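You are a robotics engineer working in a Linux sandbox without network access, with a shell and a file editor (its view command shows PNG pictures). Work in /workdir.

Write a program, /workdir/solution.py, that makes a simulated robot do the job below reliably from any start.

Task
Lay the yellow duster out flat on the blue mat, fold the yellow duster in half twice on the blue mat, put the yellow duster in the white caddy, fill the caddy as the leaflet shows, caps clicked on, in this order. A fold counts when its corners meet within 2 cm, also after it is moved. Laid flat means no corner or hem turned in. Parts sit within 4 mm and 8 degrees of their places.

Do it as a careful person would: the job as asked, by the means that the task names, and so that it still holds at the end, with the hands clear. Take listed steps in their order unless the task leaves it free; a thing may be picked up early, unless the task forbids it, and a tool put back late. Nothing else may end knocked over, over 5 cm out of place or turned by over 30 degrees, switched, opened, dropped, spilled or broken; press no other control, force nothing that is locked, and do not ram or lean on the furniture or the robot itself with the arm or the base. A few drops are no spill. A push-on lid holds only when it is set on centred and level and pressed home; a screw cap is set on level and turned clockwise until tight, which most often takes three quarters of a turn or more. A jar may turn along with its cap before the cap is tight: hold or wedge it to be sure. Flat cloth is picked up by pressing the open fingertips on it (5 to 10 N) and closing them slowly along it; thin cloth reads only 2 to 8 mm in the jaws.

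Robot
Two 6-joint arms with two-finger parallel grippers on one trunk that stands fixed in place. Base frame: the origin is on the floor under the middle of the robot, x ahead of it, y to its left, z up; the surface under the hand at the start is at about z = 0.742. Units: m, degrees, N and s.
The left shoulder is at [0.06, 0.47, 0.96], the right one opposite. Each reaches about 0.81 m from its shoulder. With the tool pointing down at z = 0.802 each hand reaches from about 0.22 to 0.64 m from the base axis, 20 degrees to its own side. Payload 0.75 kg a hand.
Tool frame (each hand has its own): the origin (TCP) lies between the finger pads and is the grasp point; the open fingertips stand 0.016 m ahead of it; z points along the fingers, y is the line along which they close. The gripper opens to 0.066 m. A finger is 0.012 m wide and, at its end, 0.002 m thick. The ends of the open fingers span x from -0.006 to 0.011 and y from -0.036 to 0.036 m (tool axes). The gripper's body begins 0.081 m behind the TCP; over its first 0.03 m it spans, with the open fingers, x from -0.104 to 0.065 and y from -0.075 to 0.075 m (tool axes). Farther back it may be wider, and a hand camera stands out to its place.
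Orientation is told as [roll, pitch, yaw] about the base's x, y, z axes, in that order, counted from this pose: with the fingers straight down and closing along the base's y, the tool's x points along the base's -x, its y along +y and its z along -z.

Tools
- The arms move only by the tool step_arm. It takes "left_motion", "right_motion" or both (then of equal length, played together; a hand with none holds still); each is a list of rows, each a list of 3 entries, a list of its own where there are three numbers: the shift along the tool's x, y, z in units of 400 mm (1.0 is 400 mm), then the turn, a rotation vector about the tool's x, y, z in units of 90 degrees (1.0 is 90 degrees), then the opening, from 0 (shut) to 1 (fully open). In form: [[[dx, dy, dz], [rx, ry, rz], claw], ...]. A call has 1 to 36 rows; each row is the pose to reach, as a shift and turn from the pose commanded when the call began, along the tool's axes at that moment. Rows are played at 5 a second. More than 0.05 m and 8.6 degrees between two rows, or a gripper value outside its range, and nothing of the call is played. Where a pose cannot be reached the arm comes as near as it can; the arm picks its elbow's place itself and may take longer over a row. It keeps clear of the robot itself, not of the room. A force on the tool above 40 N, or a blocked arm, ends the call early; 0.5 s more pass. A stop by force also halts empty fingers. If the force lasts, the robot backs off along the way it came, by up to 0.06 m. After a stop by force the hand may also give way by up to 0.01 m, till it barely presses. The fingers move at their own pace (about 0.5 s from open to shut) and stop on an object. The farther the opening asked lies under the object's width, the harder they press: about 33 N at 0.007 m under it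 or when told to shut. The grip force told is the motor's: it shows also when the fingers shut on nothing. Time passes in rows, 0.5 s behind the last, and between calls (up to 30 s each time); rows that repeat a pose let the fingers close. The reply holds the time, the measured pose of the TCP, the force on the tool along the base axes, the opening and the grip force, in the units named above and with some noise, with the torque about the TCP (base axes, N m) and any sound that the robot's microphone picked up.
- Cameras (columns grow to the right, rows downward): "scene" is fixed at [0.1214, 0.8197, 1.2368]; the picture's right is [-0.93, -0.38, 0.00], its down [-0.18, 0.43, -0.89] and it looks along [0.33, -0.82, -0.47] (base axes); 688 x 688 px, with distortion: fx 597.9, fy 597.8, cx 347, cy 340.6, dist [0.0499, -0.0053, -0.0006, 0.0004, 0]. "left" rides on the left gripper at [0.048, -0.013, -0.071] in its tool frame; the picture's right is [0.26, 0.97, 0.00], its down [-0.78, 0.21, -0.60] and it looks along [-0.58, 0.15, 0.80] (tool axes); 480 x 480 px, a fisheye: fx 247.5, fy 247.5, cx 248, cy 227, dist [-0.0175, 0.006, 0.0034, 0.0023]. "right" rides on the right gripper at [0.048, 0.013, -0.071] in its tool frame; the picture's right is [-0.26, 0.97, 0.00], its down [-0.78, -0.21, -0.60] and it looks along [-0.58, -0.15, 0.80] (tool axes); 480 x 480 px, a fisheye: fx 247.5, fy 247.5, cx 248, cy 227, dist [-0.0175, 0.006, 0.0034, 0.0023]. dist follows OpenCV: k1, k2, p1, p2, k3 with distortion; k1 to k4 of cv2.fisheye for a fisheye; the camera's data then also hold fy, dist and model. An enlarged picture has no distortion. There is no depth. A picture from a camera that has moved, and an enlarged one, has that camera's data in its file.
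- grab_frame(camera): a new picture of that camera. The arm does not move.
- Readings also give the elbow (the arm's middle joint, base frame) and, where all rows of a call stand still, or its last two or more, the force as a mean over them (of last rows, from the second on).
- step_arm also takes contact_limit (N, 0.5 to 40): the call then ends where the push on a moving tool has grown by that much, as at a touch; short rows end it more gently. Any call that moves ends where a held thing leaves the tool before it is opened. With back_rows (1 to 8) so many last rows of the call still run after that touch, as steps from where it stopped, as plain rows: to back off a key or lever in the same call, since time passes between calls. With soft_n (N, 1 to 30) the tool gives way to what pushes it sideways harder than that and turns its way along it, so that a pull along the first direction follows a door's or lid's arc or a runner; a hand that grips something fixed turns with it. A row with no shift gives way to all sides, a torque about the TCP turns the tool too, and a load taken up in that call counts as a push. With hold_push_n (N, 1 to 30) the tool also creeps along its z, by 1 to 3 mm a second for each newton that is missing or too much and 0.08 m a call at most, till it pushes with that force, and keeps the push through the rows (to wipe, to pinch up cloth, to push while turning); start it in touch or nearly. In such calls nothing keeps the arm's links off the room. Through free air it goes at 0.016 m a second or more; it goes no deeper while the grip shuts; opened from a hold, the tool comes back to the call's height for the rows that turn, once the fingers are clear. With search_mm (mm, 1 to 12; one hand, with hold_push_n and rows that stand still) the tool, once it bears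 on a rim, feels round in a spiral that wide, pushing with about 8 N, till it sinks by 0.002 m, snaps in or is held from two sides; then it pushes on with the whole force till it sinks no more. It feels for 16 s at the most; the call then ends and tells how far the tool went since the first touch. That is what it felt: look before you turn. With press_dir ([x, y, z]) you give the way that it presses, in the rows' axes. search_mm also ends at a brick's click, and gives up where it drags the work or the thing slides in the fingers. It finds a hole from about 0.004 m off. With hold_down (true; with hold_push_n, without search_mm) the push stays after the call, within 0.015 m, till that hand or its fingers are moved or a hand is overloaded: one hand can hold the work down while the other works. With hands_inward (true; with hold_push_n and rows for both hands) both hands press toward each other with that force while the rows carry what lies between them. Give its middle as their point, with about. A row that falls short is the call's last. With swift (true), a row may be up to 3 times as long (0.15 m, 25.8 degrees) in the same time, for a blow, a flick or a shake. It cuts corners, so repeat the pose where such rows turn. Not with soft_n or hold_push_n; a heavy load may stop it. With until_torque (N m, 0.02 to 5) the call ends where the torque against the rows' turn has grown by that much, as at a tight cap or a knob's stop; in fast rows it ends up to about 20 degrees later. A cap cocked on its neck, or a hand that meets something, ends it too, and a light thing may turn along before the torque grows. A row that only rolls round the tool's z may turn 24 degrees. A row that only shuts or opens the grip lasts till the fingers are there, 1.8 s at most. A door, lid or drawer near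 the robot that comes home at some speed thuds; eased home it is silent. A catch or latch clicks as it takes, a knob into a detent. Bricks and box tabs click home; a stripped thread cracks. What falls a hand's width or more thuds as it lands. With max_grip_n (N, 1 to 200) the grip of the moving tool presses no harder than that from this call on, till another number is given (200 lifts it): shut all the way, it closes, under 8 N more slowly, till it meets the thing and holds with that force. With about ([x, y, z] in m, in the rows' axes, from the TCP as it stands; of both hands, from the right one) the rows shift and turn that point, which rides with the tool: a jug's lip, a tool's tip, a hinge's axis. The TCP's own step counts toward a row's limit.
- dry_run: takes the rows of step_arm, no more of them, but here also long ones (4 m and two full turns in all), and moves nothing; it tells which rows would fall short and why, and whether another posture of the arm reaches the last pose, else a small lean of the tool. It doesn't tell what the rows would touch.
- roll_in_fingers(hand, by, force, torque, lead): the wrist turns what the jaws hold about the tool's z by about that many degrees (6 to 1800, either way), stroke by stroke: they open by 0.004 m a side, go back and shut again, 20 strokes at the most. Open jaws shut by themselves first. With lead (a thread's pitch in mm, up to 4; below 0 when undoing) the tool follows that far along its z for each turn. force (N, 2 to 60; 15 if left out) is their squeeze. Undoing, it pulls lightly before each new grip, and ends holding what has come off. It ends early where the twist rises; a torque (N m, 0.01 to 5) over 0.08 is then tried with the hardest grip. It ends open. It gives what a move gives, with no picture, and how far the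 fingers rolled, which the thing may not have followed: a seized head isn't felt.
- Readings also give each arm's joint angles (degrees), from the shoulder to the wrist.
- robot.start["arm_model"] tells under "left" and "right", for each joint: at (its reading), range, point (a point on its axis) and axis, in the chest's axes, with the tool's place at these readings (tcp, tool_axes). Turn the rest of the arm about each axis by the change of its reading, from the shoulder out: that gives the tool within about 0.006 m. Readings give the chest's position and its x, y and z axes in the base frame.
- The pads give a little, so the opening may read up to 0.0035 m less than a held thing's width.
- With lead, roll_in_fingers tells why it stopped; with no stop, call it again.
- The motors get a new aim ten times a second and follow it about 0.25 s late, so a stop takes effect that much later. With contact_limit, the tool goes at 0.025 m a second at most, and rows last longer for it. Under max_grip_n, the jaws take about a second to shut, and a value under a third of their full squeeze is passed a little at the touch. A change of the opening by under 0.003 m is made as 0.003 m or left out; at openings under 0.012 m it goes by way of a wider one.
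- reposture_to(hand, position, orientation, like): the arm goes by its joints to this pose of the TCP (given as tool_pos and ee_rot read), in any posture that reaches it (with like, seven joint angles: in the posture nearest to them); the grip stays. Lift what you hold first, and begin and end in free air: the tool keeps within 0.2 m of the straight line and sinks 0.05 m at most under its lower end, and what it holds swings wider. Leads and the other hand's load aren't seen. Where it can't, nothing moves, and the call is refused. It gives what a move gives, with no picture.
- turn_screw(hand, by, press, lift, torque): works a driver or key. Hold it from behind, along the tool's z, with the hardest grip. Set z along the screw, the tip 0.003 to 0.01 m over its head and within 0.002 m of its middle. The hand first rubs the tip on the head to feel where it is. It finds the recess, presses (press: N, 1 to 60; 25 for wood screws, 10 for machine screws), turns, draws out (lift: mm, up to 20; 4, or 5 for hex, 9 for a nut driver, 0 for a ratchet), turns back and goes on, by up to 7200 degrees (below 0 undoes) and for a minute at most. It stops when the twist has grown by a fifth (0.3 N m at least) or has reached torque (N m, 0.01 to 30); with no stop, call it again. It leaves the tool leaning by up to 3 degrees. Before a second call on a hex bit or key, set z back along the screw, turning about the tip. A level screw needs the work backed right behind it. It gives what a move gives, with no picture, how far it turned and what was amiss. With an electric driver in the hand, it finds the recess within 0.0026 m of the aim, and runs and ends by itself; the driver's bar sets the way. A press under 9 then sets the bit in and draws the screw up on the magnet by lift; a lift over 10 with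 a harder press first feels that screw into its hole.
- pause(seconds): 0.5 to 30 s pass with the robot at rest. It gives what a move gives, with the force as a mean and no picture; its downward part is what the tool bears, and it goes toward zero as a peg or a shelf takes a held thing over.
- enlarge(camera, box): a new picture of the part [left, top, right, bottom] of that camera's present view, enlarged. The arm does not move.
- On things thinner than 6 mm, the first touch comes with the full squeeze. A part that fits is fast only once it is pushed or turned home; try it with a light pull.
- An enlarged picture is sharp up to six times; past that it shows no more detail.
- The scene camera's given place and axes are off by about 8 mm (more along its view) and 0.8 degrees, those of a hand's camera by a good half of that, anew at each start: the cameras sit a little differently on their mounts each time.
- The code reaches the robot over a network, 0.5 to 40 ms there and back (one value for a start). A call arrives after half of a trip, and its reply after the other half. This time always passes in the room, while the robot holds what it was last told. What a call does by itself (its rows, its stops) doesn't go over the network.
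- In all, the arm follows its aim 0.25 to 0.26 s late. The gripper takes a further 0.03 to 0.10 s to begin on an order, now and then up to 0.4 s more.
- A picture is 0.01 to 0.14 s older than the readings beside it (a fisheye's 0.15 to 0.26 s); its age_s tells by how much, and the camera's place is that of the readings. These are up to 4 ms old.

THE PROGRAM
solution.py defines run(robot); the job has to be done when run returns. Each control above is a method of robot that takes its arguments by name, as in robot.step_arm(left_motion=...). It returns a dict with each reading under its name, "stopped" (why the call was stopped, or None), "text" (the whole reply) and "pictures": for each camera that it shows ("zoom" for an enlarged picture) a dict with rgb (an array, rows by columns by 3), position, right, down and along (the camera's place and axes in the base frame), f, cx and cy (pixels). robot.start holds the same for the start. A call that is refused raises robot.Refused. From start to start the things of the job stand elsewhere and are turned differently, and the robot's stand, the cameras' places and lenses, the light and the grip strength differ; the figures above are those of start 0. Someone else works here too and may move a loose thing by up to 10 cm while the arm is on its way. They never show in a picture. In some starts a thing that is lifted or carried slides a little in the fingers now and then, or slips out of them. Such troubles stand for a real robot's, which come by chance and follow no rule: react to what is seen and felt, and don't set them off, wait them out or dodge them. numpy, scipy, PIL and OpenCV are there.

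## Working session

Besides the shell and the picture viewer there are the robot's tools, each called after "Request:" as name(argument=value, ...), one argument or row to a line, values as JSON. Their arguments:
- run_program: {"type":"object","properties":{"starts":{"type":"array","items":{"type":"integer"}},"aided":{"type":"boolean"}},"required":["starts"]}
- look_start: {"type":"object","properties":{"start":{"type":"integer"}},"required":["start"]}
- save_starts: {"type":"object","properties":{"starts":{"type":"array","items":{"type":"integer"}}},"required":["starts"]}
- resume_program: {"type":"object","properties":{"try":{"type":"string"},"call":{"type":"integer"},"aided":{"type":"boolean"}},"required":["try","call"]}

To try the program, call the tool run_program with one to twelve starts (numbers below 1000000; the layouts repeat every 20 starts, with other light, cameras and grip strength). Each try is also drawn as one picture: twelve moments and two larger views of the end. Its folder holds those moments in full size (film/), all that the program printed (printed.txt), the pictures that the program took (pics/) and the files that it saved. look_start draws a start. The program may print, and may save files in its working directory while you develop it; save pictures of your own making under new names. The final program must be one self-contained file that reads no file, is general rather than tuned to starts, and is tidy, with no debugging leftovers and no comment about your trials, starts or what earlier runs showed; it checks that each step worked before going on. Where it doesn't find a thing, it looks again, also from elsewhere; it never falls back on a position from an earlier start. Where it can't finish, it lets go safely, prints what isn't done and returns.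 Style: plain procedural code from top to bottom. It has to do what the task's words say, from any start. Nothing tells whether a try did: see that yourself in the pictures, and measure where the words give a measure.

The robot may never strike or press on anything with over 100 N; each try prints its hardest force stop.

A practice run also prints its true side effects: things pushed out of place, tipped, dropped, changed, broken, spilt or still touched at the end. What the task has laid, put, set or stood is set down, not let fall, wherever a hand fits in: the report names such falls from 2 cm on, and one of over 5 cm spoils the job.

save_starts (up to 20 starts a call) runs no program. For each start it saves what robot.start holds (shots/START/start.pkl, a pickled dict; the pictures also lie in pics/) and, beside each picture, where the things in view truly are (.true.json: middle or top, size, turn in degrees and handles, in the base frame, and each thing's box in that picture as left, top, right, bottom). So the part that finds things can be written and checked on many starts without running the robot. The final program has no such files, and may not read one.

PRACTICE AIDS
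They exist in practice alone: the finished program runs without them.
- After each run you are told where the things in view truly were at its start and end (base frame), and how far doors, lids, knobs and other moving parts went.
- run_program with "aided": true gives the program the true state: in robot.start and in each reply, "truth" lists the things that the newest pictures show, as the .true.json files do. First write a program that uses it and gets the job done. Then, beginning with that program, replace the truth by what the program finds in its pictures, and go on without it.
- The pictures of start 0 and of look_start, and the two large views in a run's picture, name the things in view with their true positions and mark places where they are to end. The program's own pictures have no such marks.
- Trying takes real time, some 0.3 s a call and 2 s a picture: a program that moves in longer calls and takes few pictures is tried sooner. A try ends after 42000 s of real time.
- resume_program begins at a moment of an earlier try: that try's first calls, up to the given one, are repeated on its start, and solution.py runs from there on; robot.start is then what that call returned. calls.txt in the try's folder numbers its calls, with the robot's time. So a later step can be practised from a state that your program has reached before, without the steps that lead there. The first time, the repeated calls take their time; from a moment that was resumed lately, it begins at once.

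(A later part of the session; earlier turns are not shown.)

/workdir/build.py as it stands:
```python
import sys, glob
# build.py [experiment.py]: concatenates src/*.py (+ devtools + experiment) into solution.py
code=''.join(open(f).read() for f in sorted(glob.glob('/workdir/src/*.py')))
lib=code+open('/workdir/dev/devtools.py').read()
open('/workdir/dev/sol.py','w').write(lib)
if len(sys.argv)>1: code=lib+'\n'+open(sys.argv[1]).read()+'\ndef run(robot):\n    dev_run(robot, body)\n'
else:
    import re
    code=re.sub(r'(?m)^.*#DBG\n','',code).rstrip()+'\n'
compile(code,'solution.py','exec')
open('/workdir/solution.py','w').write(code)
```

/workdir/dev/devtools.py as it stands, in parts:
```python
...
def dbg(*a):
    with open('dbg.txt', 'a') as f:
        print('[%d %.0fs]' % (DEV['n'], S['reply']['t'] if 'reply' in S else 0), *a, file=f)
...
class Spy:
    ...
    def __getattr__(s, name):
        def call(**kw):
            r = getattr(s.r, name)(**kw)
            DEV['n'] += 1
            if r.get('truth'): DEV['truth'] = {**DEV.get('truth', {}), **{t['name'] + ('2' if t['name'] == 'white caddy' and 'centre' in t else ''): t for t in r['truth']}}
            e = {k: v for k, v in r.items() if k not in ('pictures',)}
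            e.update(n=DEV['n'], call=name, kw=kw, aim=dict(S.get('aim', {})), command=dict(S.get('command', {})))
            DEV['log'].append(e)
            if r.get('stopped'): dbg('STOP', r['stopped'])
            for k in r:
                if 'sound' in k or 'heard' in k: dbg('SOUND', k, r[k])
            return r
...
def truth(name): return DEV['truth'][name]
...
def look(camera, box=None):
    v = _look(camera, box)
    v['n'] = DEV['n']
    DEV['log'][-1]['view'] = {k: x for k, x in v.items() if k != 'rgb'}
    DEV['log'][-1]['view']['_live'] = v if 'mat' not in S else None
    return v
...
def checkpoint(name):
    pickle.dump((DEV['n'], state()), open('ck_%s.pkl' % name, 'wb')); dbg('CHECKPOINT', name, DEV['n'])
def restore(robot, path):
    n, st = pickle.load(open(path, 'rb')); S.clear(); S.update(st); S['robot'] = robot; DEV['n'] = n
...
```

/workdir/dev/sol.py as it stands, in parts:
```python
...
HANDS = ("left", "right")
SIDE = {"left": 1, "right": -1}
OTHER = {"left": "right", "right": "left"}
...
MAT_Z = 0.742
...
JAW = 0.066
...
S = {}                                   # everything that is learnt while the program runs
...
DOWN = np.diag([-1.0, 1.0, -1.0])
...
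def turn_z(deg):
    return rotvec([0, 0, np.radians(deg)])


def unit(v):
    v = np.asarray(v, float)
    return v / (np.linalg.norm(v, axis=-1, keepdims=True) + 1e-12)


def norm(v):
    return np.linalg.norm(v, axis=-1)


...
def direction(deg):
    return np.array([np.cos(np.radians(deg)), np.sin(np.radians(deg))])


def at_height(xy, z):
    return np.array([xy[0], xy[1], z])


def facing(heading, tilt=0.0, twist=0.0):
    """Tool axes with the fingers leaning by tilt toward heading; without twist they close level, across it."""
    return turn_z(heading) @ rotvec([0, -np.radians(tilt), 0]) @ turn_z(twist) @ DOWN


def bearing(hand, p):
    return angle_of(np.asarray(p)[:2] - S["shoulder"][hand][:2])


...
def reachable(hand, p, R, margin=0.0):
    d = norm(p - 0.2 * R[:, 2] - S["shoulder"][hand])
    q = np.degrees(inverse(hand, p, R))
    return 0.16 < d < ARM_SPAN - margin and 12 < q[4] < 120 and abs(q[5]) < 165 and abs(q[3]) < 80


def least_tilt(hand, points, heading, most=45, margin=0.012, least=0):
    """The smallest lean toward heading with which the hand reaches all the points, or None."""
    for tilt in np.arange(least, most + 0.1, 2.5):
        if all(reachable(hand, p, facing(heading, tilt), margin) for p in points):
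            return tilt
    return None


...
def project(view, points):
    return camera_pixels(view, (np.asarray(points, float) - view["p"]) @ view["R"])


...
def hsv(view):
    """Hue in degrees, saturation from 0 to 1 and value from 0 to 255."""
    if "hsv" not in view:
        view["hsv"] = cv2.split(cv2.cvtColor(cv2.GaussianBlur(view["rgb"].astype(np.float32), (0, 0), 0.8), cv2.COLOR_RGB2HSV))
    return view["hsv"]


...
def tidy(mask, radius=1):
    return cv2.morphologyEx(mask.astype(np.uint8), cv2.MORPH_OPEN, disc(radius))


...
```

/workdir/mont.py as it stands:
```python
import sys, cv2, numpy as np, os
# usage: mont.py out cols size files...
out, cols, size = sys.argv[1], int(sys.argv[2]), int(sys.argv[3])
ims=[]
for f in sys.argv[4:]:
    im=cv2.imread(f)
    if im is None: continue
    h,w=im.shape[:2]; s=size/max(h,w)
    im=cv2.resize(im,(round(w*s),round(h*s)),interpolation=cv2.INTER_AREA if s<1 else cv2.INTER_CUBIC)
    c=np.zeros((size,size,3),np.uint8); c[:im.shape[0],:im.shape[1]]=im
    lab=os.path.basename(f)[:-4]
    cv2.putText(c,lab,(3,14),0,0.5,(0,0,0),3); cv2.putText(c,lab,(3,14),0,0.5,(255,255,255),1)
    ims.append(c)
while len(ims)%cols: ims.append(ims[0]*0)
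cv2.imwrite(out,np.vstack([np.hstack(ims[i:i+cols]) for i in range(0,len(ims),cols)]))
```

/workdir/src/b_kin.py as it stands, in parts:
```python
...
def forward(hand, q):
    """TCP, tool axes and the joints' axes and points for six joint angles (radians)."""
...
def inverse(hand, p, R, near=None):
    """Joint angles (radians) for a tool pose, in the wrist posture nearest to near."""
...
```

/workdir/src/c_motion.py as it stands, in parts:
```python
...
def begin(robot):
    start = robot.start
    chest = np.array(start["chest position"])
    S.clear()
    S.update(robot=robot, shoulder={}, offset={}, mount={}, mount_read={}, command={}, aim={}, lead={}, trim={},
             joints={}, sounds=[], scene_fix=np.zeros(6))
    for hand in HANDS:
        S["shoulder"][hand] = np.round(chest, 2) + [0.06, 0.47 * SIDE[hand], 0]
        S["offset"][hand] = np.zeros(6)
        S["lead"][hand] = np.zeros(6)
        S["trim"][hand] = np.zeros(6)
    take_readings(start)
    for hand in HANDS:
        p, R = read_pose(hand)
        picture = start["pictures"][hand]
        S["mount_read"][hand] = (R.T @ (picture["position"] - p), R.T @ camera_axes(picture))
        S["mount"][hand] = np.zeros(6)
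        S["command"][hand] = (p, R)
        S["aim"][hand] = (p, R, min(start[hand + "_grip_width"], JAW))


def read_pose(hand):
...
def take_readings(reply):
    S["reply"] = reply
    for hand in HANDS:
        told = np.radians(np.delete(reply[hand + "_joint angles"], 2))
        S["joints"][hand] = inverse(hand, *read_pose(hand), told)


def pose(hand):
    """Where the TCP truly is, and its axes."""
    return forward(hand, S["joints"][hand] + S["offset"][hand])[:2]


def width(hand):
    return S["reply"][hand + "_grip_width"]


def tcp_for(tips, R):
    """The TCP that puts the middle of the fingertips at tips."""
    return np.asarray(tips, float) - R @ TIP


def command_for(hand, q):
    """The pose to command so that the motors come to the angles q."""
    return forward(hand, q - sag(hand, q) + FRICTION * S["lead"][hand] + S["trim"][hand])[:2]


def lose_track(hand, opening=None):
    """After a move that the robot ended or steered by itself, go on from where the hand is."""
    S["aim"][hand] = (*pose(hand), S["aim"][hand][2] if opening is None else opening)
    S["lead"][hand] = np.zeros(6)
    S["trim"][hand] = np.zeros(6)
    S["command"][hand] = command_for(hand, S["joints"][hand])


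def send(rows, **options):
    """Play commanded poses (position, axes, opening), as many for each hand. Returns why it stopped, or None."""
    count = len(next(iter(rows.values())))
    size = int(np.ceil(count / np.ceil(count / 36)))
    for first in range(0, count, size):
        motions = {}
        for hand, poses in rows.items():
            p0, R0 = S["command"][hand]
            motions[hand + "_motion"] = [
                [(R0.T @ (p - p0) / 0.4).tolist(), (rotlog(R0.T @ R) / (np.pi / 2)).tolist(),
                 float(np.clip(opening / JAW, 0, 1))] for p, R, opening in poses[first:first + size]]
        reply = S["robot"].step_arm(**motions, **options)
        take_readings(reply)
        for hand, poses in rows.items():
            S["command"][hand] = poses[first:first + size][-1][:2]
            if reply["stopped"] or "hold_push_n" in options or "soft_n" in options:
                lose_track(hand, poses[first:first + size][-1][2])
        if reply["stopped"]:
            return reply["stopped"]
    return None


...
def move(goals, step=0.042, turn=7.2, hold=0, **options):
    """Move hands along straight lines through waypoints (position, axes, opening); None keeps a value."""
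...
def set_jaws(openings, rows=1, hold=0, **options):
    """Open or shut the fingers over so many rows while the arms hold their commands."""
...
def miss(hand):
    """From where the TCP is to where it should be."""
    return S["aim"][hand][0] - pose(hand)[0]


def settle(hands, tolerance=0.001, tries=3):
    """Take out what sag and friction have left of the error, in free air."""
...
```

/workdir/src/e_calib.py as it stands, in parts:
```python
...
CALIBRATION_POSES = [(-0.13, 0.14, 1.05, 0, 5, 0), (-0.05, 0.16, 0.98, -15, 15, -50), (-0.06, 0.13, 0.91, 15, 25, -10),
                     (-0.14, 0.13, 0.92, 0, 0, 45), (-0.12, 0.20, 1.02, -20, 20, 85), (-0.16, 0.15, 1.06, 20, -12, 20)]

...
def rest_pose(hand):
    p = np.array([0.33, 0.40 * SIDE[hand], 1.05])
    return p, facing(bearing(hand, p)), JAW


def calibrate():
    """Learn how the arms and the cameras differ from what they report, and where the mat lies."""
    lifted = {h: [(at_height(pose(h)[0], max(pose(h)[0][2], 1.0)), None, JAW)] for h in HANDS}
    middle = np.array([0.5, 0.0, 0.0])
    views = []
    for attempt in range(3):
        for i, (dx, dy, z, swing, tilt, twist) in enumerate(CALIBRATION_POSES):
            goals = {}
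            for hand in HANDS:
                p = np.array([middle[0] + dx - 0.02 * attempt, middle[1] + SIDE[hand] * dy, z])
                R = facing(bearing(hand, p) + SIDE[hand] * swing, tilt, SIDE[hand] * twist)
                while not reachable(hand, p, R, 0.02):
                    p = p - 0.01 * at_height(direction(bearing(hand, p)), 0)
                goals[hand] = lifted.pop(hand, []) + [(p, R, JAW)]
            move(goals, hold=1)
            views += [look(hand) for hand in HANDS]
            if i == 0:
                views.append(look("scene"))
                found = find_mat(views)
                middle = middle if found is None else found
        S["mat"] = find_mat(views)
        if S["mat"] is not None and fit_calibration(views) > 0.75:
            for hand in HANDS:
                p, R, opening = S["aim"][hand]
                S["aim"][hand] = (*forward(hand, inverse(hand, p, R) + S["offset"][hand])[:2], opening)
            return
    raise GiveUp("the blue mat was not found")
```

```bash
cd /workdir
python3 - <<'EOF'
s=open('src/c_motion.py').read()
s=s.replace('''        S["command"][hand] = (p, R)
        S["aim"][hand] = (p, R, min(start[hand + "_grip_width"], JAW))
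''','''        S["aim"][hand] = (p, R, min(start[hand + "_grip_width"], JAW))
        lose_track(hand)
''')
s=s.replace('''def send(rows, **options):''','''def find_track(hand):
    """In free air, command a pose outright, so that the commanded pose is known again."""
    p, R = command_for(hand, S["joints"][hand])
    try:
        reply = S["robot"].reposture_to(hand=hand, position=p.tolist(), like=S["reply"][hand + "_joint angles"],
                                        orientation=Rotation.from_matrix(R @ DOWN).as_euler("xyz", degrees=True).tolist())
    except S["robot"].Refused:
        return
    take_readings(reply)
    S["command"][hand] = (p, R)


def send(rows, **options):''')
open('src/c_motion.py','w').write(s)
s=open('src/e_calib.py').read()
s=s.replace('''    middle = np.array([0.5, 0.0, 0.0])
''','''    middle = np.array([0.5, 0.0, 0.0])
    for hand in HANDS:
        find_track(hand)
''')
s=s.replace('''(-0.16, 0.15, 1.06, 20, -12, 20)]''','''(-0.16, 0.15, 1.06, 20, -12, 20),
                     (-0.10, 0.13, 0.95, 10, 35, 30)]''')
open('src/e_calib.py','w').write(s)
EOF
cat > src/f_cloth.py <<'EOF'
# ---------------------------------------------------------------- handling the duster


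def cloth_mask(view):
    h, s, v = hsv(view)
    return tidy((h > 41) & (h < 66) & (s > 0.45) & (v > 35))


def survey_pose(hand, centre=None):
    centre = S["mat"] if centre is None else centre
    p = np.array([centre[0] - 0.06, centre[1] + SIDE[hand] * 0.13, 1.03])
    R = facing(bearing(hand, p) + SIDE[hand] * 10, 0)
    while not reachable(hand, p, R, 0.01):
        p = p - 0.01 * at_height(direction(bearing(hand, p)), 0)
    return p, R, JAW


def pinch(grips, surface=MAT_Z, press=0.005):
    """Press the fingertips down at (place, axes, opening) and draw them together. Returns the widths."""
    hands = list(grips)
    move({h: (tcp_for(at_height(xy, surface + 0.07), R), R, opening) for h, (xy, R, opening) in grips.items()})
    move({h: (tcp_for(at_height(xy, surface + 0.015), R),) for h, (xy, R, _) in grips.items()})
    settle(hands, 0.003, 1)
    move({h: (tcp_for(at_height(xy, surface - press), R),) for h, (xy, R, _) in grips.items()}, step=0.008, hold=1)
    dbg('pressed', *[(h, (miss(h) * 1000).round(1), S['reply'][h + '_force']) for h in hands])  #DBG
    set_jaws({h: 0.0 for h in hands}, rows=6, hold=1)
    dbg('pinched', *[(h, width(h), S['reply'][h + '_grip_force']) for h in hands])  #DBG
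    return {h: width(h) for h in hands}


EOF
cat >> dev/devtools.py <<'EOF'
def to_mine(p):
    t = truth('blue mat')['top']; p = np.array(p, float)
    return (p - [t[0], t[1], 0]) @ turn_z(S['mat'][2]).T + [S['mat'][0], S['mat'][1], 0]
def true_corners(): return to_mine(truth('yellow duster')['own_corners'])
def tcloth(tag=''):
    d = truth('yellow duster'); dbg(tag, 'open', d['lies_open'], 'top', d['top_z'], true_corners().round(3).tolist())
EOF
cat > dev/e3.py <<'EOF'
def survey():
    move({h:survey_pose(h) for h in HANDS},hold=1)
    vs=[look(h) for h in HANDS]+[look('scene')]
    tcloth('survey'); return vs
def tool(h,pts,least=0):
    hd=bearing(h,pts[-1]); t=least_tilt(h,pts,hd,60,least=least)
    return facing(hd,60 if t is None else t)
def drag(h,length,a,b):
    pa=at_height(a,MAT_Z+length+0.03); pb=at_height(b,MAT_Z+0.025)
    Ra=tool(h,[pa],20); Rb=tool(h,[pb],10)
    move({h:[(at_height(pose(h)[0],pa[2]),tool(h,[at_height(pose(h)[0],pa[2])],20)),(pa,Ra)]},hold=4)
    look('scene'); look(OTHER[h]); tcloth('hang'); dbg('w',width(h),pose(h)[0])
    move({h:(pb,Rb)},step=0.03)
    set_jaws({h:0.04}); move({h:(pb+[0,0,0.1],)})
def body(robot):
    begin(robot); calibrate(); checkpoint('cal'); m=S['mat']
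    dbg('mat',S['mat'],truth('blue mat')['top'])
    c=to_mine(truth('yellow duster')['centre'])
    move({'right':survey_pose('right'),'left':(at_height(c,0.98),facing(bearing('left',c)))},hold=1); look('left')
    pinch({'left':(c,facing(bearing('left',c)),JAW)},0.755,0)
    drag('left',0.33,m[:2]+[0.1,0.1],m[:2]+[-0.17,-0.12])
    survey(); checkpoint('first')
    C=true_corners(); k=np.argmax(norm(C[:,:2]-(m[:2]+[-0.17,-0.12]))); cen=to_mine(truth('yellow duster')['centre'])
    g=C[k,:2]+0.025*unit(cen[:2]-C[k,:2])
    move({'right':rest_pose('right')})
    pinch({'left':(g,tool('left',[at_height(g,0.76)]),0.04)})
    move({'right':survey_pose('right')})
    drag('left',0.42,m[:2]+[0.13,0.14],m[:2]+[-0.19,-0.15])
    survey(); checkpoint('second')
EOF
python3 build.py dev/e3.py
```

```text
(no output)
```

Request:
run_program(
  starts=[0,2,4,9],
  aided=true,
)

```text
start 0: the program ran to its end; ended at 77 s after 56 calls; force stops 0; side effects: none; picture: runs/005_start0/film.png
truly, at the start (base frame, m): yellow duster middle [0.327, 0.369, 0.758], its own corners [[0.385, 0.414, 0.741], [0.435, 0.328, 0.741], [0.224, 0.361, 0.745], [0.305, 0.459, 0.746]], 26% lying open; blue mat top [0.466, 0.01, 0.742], turned -90.0 degrees; white caddy top [0.419, -0.325, 0.745], turned -90.0 degrees; screen mist bottle middle [0.575, 0.375, 0.79], turned 123.0 degrees; swab tube middle [0.727, 0.25, 0.781], turned -96.0 degrees; lens brush middle [0.638, 0.394, 0.783], turned -24.0 degrees; air blower middle [0.509, 0.355, 0.797], turned -179.0 degrees; bottle cap middle [0.666, 0.273, 0.755], turned -170.0 degrees; tube cap middle [0.523, 0.292, 0.747], turned -34.0 degrees; white caddy middle [0.456, -0.325, 0.755], turned -90.0 degrees
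truly, at the end (base frame, m): yellow duster middle [0.407, 0.007, 0.751], its own corners [[0.539, -0.036, 0.743], [0.268, -0.146, 0.766], [0.495, 0.028, 0.749], [0.542, 0.126, 0.746]], 52% lying open; blue mat top [0.466, 0.01, 0.742], turned -90.0 degrees; white caddy top [0.419, -0.325, 0.745], turned -90.0 degrees; screen mist bottle middle [0.575, 0.375, 0.79], turned 123.0 degrees; swab tube middle [0.727, 0.25, 0.781], turned -96.0 degrees; lens brush middle [0.638, 0.394, 0.783], turned -24.0 degrees; air blower middle [0.509, 0.355, 0.797], turned -179.0 degrees; bottle cap middle [0.666, 0.273, 0.755], turned -170.0 degrees; tube cap middle [0.523, 0.292, 0.747], turned -34.0 degrees; white caddy middle [0.456, -0.325, 0.755], turned -90.0 degrees

start 2: the program ran to its end; ended at 72 s after 57 calls; force stops 1, the hardest at 40 N; side effects: none; picture: runs/005_start2/film.png
truly, at the start (base frame, m): yellow duster middle [0.333, 0.437, 0.762], its own corners [[0.374, 0.48, 0.741], [0.429, 0.407, 0.744], [0.313, 0.464, 0.794], [0.295, 0.524, 0.741]], 19% lying open; blue mat top [0.466, 0.11, 0.742], turned -90.0 degrees; white caddy top [0.419, -0.225, 0.745], turned -90.0 degrees; screen mist bottle middle [0.646, 0.475, 0.79], turned 6.0 degrees; swab tube middle [0.575, 0.372, 0.781], turned 16.0 degrees; lens brush middle [0.633, 0.334, 0.783], turned 28.0 degrees; air blower middle [0.488, 0.477, 0.797], turned 88.0 degrees; bottle cap middle [0.544, 0.458, 0.755], turned -107.0 degrees; tube cap middle [0.505, 0.374, 0.747], turned -125.0 degrees; white caddy middle [0.456, -0.225, 0.755], turned -90.0 degrees
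truly, at the end (base frame, m): yellow duster middle [0.365, -0.008, 0.762], its own corners [[0.48, -0.065, 0.743], [0.277, -0.056, 0.763], [0.365, 0.068, 0.743], [0.242, -0.005, 0.746]], 26% lying open; blue mat top [0.466, 0.11, 0.742], turned -90.0 degrees; white caddy top [0.419, -0.225, 0.745], turned -90.0 degrees; screen mist bottle middle [0.646, 0.475, 0.79], turned 6.0 degrees; swab tube middle [0.575, 0.372, 0.781], turned 16.0 degrees; lens brush middle [0.633, 0.334, 0.783], turned 28.0 degrees; air blower middle [0.488, 0.477, 0.797], turned 88.0 degrees; bottle cap middle [0.544, 0.458, 0.755], turned -107.0 degrees; tube cap middle [0.505, 0.374, 0.747], turned -125.0 degrees; white caddy middle [0.456, -0.225, 0.755], turned -90.0 degrees

start 4: the program ran to its end; ended at 74 s after 57 calls; force stops 2, the hardest at 40 N; side effects: none; picture: runs/005_start4/film.png
truly, at the start (base frame, m): yellow duster middle [0.377, 0.344, 0.763], its own corners [[0.417, 0.397, 0.741], [0.471, 0.322, 0.741], [0.352, 0.367, 0.794], [0.338, 0.429, 0.741]], 18% lying open; blue mat top [0.516, 0.01, 0.742], turned -90.0 degrees; white caddy top [0.469, -0.325, 0.745], turned -90.0 degrees; screen mist bottle middle [0.608, 0.275, 0.79], turned 16.0 degrees; swab tube middle [0.449, 0.261, 0.781], turned 13.0 degrees; lens brush middle [0.52, 0.33, 0.783], turned -29.0 degrees; air blower middle [0.712, 0.345, 0.797], turned 56.0 degrees; bottle cap middle [0.636, 0.366, 0.755], turned 69.0 degrees; tube cap middle [0.582, 0.41, 0.747], turned -145.0 degrees
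truly, at the end (base frame, m): yellow duster middle [0.404, -0.094, 0.76], its own corners [[0.452, 0.026, 0.743], [0.319, -0.137, 0.766], [0.423, -0.112, 0.743], [0.38, 0.002, 0.743]], 27% lying open; blue mat top [0.516, 0.01, 0.742], turned -90.0 degrees; white caddy top [0.469, -0.325, 0.745], turned -90.0 degrees; screen mist bottle middle [0.608, 0.275, 0.79], turned 16.0 degrees; swab tube middle [0.449, 0.261, 0.781], turned 13.0 degrees; lens brush middle [0.52, 0.33, 0.783], turned -29.0 degrees; air blower middle [0.712, 0.345, 0.797], turned 56.0 degrees; bottle cap middle [0.636, 0.366, 0.755], turned 69.0 degrees; tube cap middle [0.582, 0.41, 0.747], turned -145.0 degrees; white caddy middle [0.506, -0.325, 0.755], turned -90.0 degrees

start 9: the program ran to its end; ended at 81 s after 56 calls; force stops 0; side effects: none; picture: runs/005_start9/film.png
truly, at the start (base frame, m): yellow duster middle [0.384, 0.365, 0.762], its own corners [[0.45, 0.443, 0.742], [0.481, 0.326, 0.741], [0.329, 0.384, 0.778], [0.327, 0.454, 0.741]], 21% lying open; blue mat top [0.516, 0.01, 0.742], turned -90.0 degrees; white caddy top [0.469, -0.325, 0.745], turned -90.0 degrees; screen mist bottle middle [0.621, 0.29, 0.79], turned 157.0 degrees; swab tube middle [0.716, 0.288, 0.781], turned 123.0 degrees; lens brush middle [0.511, 0.352, 0.783], turned 109.0 degrees; air blower middle [0.696, 0.416, 0.797], turned 129.0 degrees; bottle cap middle [0.605, 0.409, 0.755], turned 113.0 degrees; tube cap middle [0.543, 0.305, 0.747], turned -71.0 degrees
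truly, at the end (base frame, m): yellow duster middle [0.469, -0.048, 0.753], its own corners [[0.433, 0.02, 0.746], [0.328, -0.115, 0.772], [0.574, 0.015, 0.746], [0.614, 0.037, 0.745]], 46% lying open; blue mat top [0.516, 0.01, 0.742], turned -90.0 degrees; white caddy top [0.469, -0.325, 0.745], turned -90.0 degrees; screen mist bottle middle [0.621, 0.29, 0.79], turned 157.0 degrees; swab tube middle [0.716, 0.288, 0.781], turned 123.0 degrees; lens brush middle [0.511, 0.352, 0.783], turned 109.0 degrees; air blower middle [0.696, 0.416, 0.797], turned 129.0 degrees; bottle cap middle [0.605, 0.409, 0.755], turned 113.0 degrees; tube cap middle [0.543, 0.305, 0.747], turned -71.0 degrees; white caddy middle [0.506, -0.325, 0.755], turned -90.0 degrees
```

```bash
cd /workdir; for s in 0 2 4 9; do cat runs/005_start$s/dbg.txt; done; python3 mont.py v/a.png 6 330 $(for s in 0 2 4 9; do ls runs/005_start$s/pics/*_scene.png | tail -4; ls runs/005_start$s/pics/*_left.png | tail -2; done)
```

```text
[24 18s] CHECKPOINT cal 24
[24 18s] mat [ 0.4659  0.0071 -0.4187] [0.466, 0.01, 0.742]
[29 27s] pressed ('left', array([ 0.2, -2.1,  0.7]), [2.3, 0.8, 2.8])
[30 35s] pinched ('left', 0.0036, 10.3)
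[33 40s] hang open 0.16 top 1.11 [[0.635, 0.157, 0.996], [0.589, 0.092, 0.886], [0.564, 0.101, 0.891], [0.571, 0.16, 0.99]]
[33 40s] w 0.0036 [0.565  0.1089 1.1033]
[40 49s] survey open 0.23 top 0.788 [[0.432, -0.07, 0.767], [0.427, 0.024, 0.762], [0.402, 0.022, 0.751], [0.328, 0.004, 0.743]]
[40 49s] CHECKPOINT first 40
[44 56s] pressed ('left', array([ 0.3,  0.1, -6. ]), [-5.8, 10.0, 9.5])
[45 60s] pinched ('left', 0.0109, 30.4)
[49 67s] hang open 0.15 top 1.193 [[0.656, 0.205, 0.909], [0.591, 0.15, 1.193], [0.652, 0.131, 0.902], [0.553, 0.117, 0.765]]
[49 67s] w 0.0023 [0.5952 0.1479 1.1918]
[56 77s] survey open 0.52 top 0.775 [[0.539, -0.039, 0.743], [0.267, -0.147, 0.766], [0.495, 0.025, 0.749], [0.543, 0.123, 0.746]]
[56 77s] CHECKPOINT second 56
[56 77s] wall 503
[24 19s] CHECKPOINT cal 24
[24 19s] mat [ 0.4643  0.104  -0.7597] [0.466, 0.11, 0.742]
[29 27s] pressed ('left', array([ 1.9, -2.2,  0.4]), [1.0, -0.3, 2.8])
[30 34s] pinched ('left', 0.0053, 32.8)
[33 39s] hang open 0.12 top 1.13 [[0.648, 0.23, 1.048], [0.641, 0.219, 0.962], [0.548, 0.222, 1.127], [0.582, 0.247, 1.003]]
[33 39s] w 0.005 [0.5663 0.2079 1.0996]
[37 46s] STOP stopped in row 5 (left hand): the force on the tool passed its limit at 40 N (the readings are from after the stop) (hand on the other arm); the commanded pose is now the measured one
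[40 48s] survey open 0.22 top 0.806 [[0.404, -0.013, 0.756], [0.443, 0.042, 0.743], [0.297, 0.014, 0.798], [0.342, 0.08, 0.743]]
[40 48s] CHECKPOINT first 40
[45 56s] pressed ('left', array([ 1.7, -4.2, -2.4]), [-11.1, 12.5, 13.5])
[46 59s] pinched ('left', 0.0023, 32.6)
[48 62s] STOP stopped in row 11 (left hand): the arm was blocked (hand on the other arm); the commanded pose is now the measured one
[50 64s] hang open 0.16 top 1.028 [[0.432, -0.064, 0.748], [0.428, 0.006, 1.014], [0.362, 0.063, 0.743], [0.235, -0.012, 0.745]]
[50 64s] w 0.002 [0.4179 0.0197 1.0189]
[57 72s] survey open 0.26 top 0.798 [[0.476, -0.071, 0.743], [0.273, -0.059, 0.763], [0.363, 0.063, 0.743], [0.239, -0.008, 0.746]]
[57 72s] CHECKPOINT second 57
[57 72s] wall 530
[24 19s] CHECKPOINT cal 24
[24 19s] mat [0.5149 0.0133 0.4048] [0.516, 0.01, 0.742]
[29 27s] pressed ('left', array([0.9, 0. , 0.2]), [1.1, -1.0, 2.1])
[30 36s] pinched ('left', 0.0061, 15.8)
[33 40s] hang open 0.13 top 1.139 [[0.672, 0.144, 1.052], [0.705, 0.117, 0.968], [0.578, 0.115, 1.081], [0.625, 0.126, 0.963]]
[33 40s] w 0.005 [0.6146 0.1145 1.1004]
[37 48s] STOP stopped in row 6 (left hand): the force on the tool passed its limit at 40 N (the readings are from after the stop) (hand on the other arm); the commanded pose is now the measured one
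[40 49s] survey open 0.27 top 0.799 [[0.435, -0.057, 0.759], [0.513, -0.073, 0.743], [0.293, -0.085, 0.743], [0.391, 0.001, 0.743]]
[40 49s] CHECKPOINT first 40
[45 58s] pressed ('left', array([-5.3,  4.7, -6.8]), [-6.5, 7.8, 7.3])
[46 60s] pinched ('left', 0.0022, 31.3)
[48 62s] STOP stopped in row 11 (left hand): the force on the tool passed its limit at 40 N (the readings are from after the stop) (hand on the other arm); the commanded pose is now the measured one
[50 64s] hang open 0.24 top 1.004 [[0.464, 0.02, 0.743], [0.476, -0.095, 0.984], [0.421, -0.108, 0.743], [0.381, 0.004, 0.743]]
[50 64s] w 0.0022 [ 0.4701 -0.0834  0.9984]
[57 74s] survey open 0.27 top 0.806 [[0.451, 0.029, 0.743], [0.319, -0.135, 0.766], [0.423, -0.109, 0.743], [0.379, 0.004, 0.743]]
[57 74s] CHECKPOINT second 57
[57 74s] wall 518
[24 19s] CHECKPOINT cal 24
[24 19s] mat [ 0.5109 -0.0001 -0.8091] [0.516, 0.01, 0.742]
[29 27s] pressed ('left', array([ 2.1, -1.7,  1.4]), [-0.1, -0.7, 1.8])
[30 35s] pinched ('left', 0.0107, 22.6)
[33 40s] hang open 0.16 top 1.134 [[0.65, 0.15, 1.056], [0.657, 0.074, 0.893], [0.569, 0.106, 1.041], [0.638, 0.18, 0.997]]
[33 40s] w 0.0104 [0.6116 0.099  1.1031]
[40 54s] survey open 0.26 top 0.821 [[0.415, -0.064, 0.764], [0.549, -0.056, 0.743], [0.315, -0.071, 0.743], [0.376, 0.004, 0.743]]
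[40 54s] CHECKPOINT first 40
[44 61s] pressed ('left', array([-1.8,  4.1, -7.9]), [-7.0, 7.8, 4.5])
[45 64s] pinched ('left', 0.0019, 23.8)
[49 71s] hang open 0.15 top 1.194 [[0.575, 0.167, 0.958], [0.661, 0.18, 1.162], [0.655, 0.149, 0.89], [0.662, 0.052, 0.808]]
[49 71s] w 0.0019 [0.6417 0.1394 1.1878]
[56 81s] survey open 0.46 top 0.778 [[0.428, 0.011, 0.746], [0.321, -0.122, 0.772], [0.569, 0.004, 0.746], [0.609, 0.026, 0.745]]
[56 81s] CHECKPOINT second 56
[56 81s] wall 598
```

View /workdir/v/a.png

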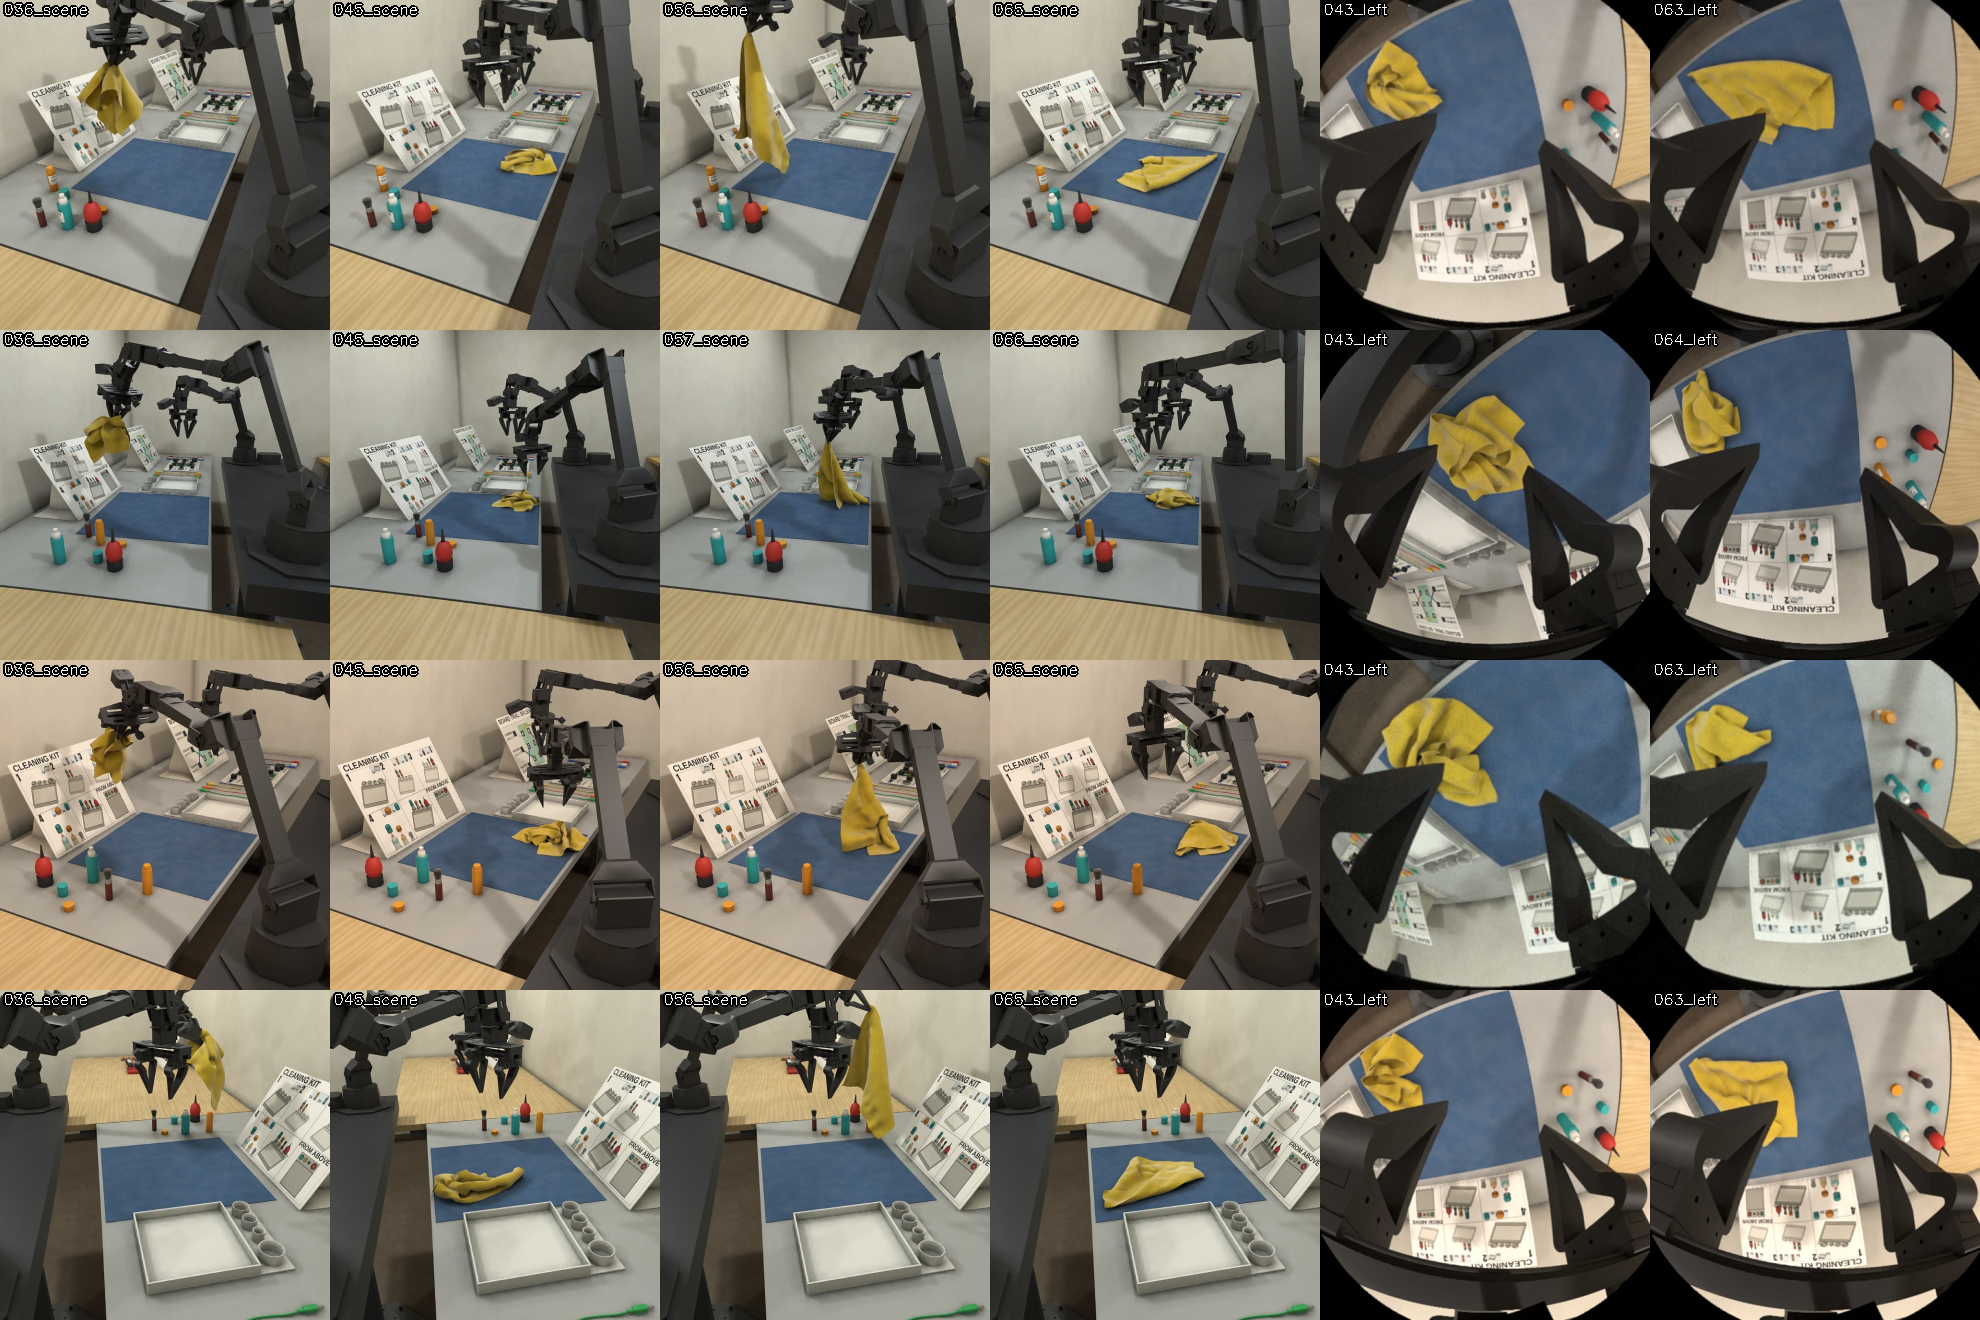

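```bash
cd /workdir; cat >> src/b_kin.py <<'EOF'
def hand_balls(p, R, opening):
    """Balls (x, y, z, radius) that fill out a hand."""
    half = opening / 2
    local = np.array([[0.002, half + 0.003, 0.008, 0.009], [0.002, half + 0.009, -0.012, 0.014], [0.0, half + 0.016, -0.036, 0.021],
                      [0.0, half + 0.018, -0.064, 0.024], [0.0, 0.05, -0.10, 0.032]])
    local = np.vstack([local, local * [1, -1, 1, 1],
                       [[0.05, 0, -0.082, 0.026], [0, 0, -0.105, 0.04], [0, 0, -0.15, 0.04], [0, 0, -0.2, 0.04],
                        [-0.05, 0, -0.135, 0.025], [-0.088, 0, -0.122, 0.036]]])
    return np.c_[p + local[:, :3] @ R.T, local[:, 3]]


def arm_balls(hand, p, R, opening):
    elbow, wrist = forward(hand, inverse(hand, p, R))[2][2:]
    return np.vstack([hand_balls(p, R, opening), np.c_[np.linspace(elbow, wrist, 7), np.full(7, 0.04)]])


def gap(balls, others):
    """The least distance between two sets of balls."""
    if not len(others):
        return 1.0
    return (norm(balls[:, None, :3] - others[None, :, :3]) - balls[:, None, 3] - others[None, :, 3]).min()


def arms_gap(left, right):
    return gap(arm_balls("left", *left), arm_balls("right", *right))


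EOF
cat >> dev/devtools.py <<'EOF'
def load_run(name):
    import glob
    d = glob.glob('/workdir/runs/' + name)[0]
    log, st = pickle.load(open(d + '/log.pkl', 'rb')); S.clear(); S.update(st)
    files = [f for f in sorted(glob.glob(d + '/pics/*.png'), key=lambda f: int(os.path.basename(f).split('_')[0])) if not os.path.basename(f).startswith('000')]
    es = [e for e in log if 'view' in e]
    files = files[len(files) - len(es):] if len(files) > len(es) else files
    for e, f in zip(es, files): e['view']['file'] = f; e['view']['truth'] = e.get('truth')
    return log, [e['view'] for e in es]
def img(v):
    if 'rgb' not in v: v['rgb'] = cv2.imread(v['file'])[..., ::-1].copy()
    return v
def grid(ims, cols, out='/workdir/v/a.png'):
    h = max(i.shape[0] for i in ims); w = max(i.shape[1] for i in ims)
    ims = [np.pad(i, ((0, h - i.shape[0]), (0, w - i.shape[1]), (0, 0))) for i in ims]
    while len(ims) % cols: ims.append(ims[0] * 0)
    cv2.imwrite(out, np.vstack([np.hstack(ims[i:i + cols]) for i in range(0, len(ims), cols)])[..., ::-1])
EOF
sed -i "s/e.update(n=DEV\['n'\], call=name,/e.update(n=DEV['n'], wall=time.time() - DEV['t0'], call=name,/" dev/devtools.py
python3 build.py dev/e3.py; cd dev; cat > an7.py <<'EOF'
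from sol import *
ims=[]
for run,k in (('005_start9',0),('005_start9',2),('005_start0',0)):
    log,vs=load_run(run)
    v=img([v for v in vs if v['camera']=='scene'][k]); e=[e for e in log if e['n']<v['n'] and 't' in e][-1]
    take_readings(e); im=(255*(v['rgb']/255.)**0.6).astype(np.uint8)
    for h in HANDS:
        for b in arm_balls(h,*pose(h),width(h)):
            u=project(v,b[:3]); cv2.circle(im,(int(u[0]),int(u[1])),int(b[3]*v['f']/norm(b[:3]-v['p'])),(255,0,0),1)
    ims.append(cv2.resize(im[:330,:560],None,fx=1.7,fy=1.7))
grid(ims,2)
EOF
python3 an7.py
```

```text
(no output)
```

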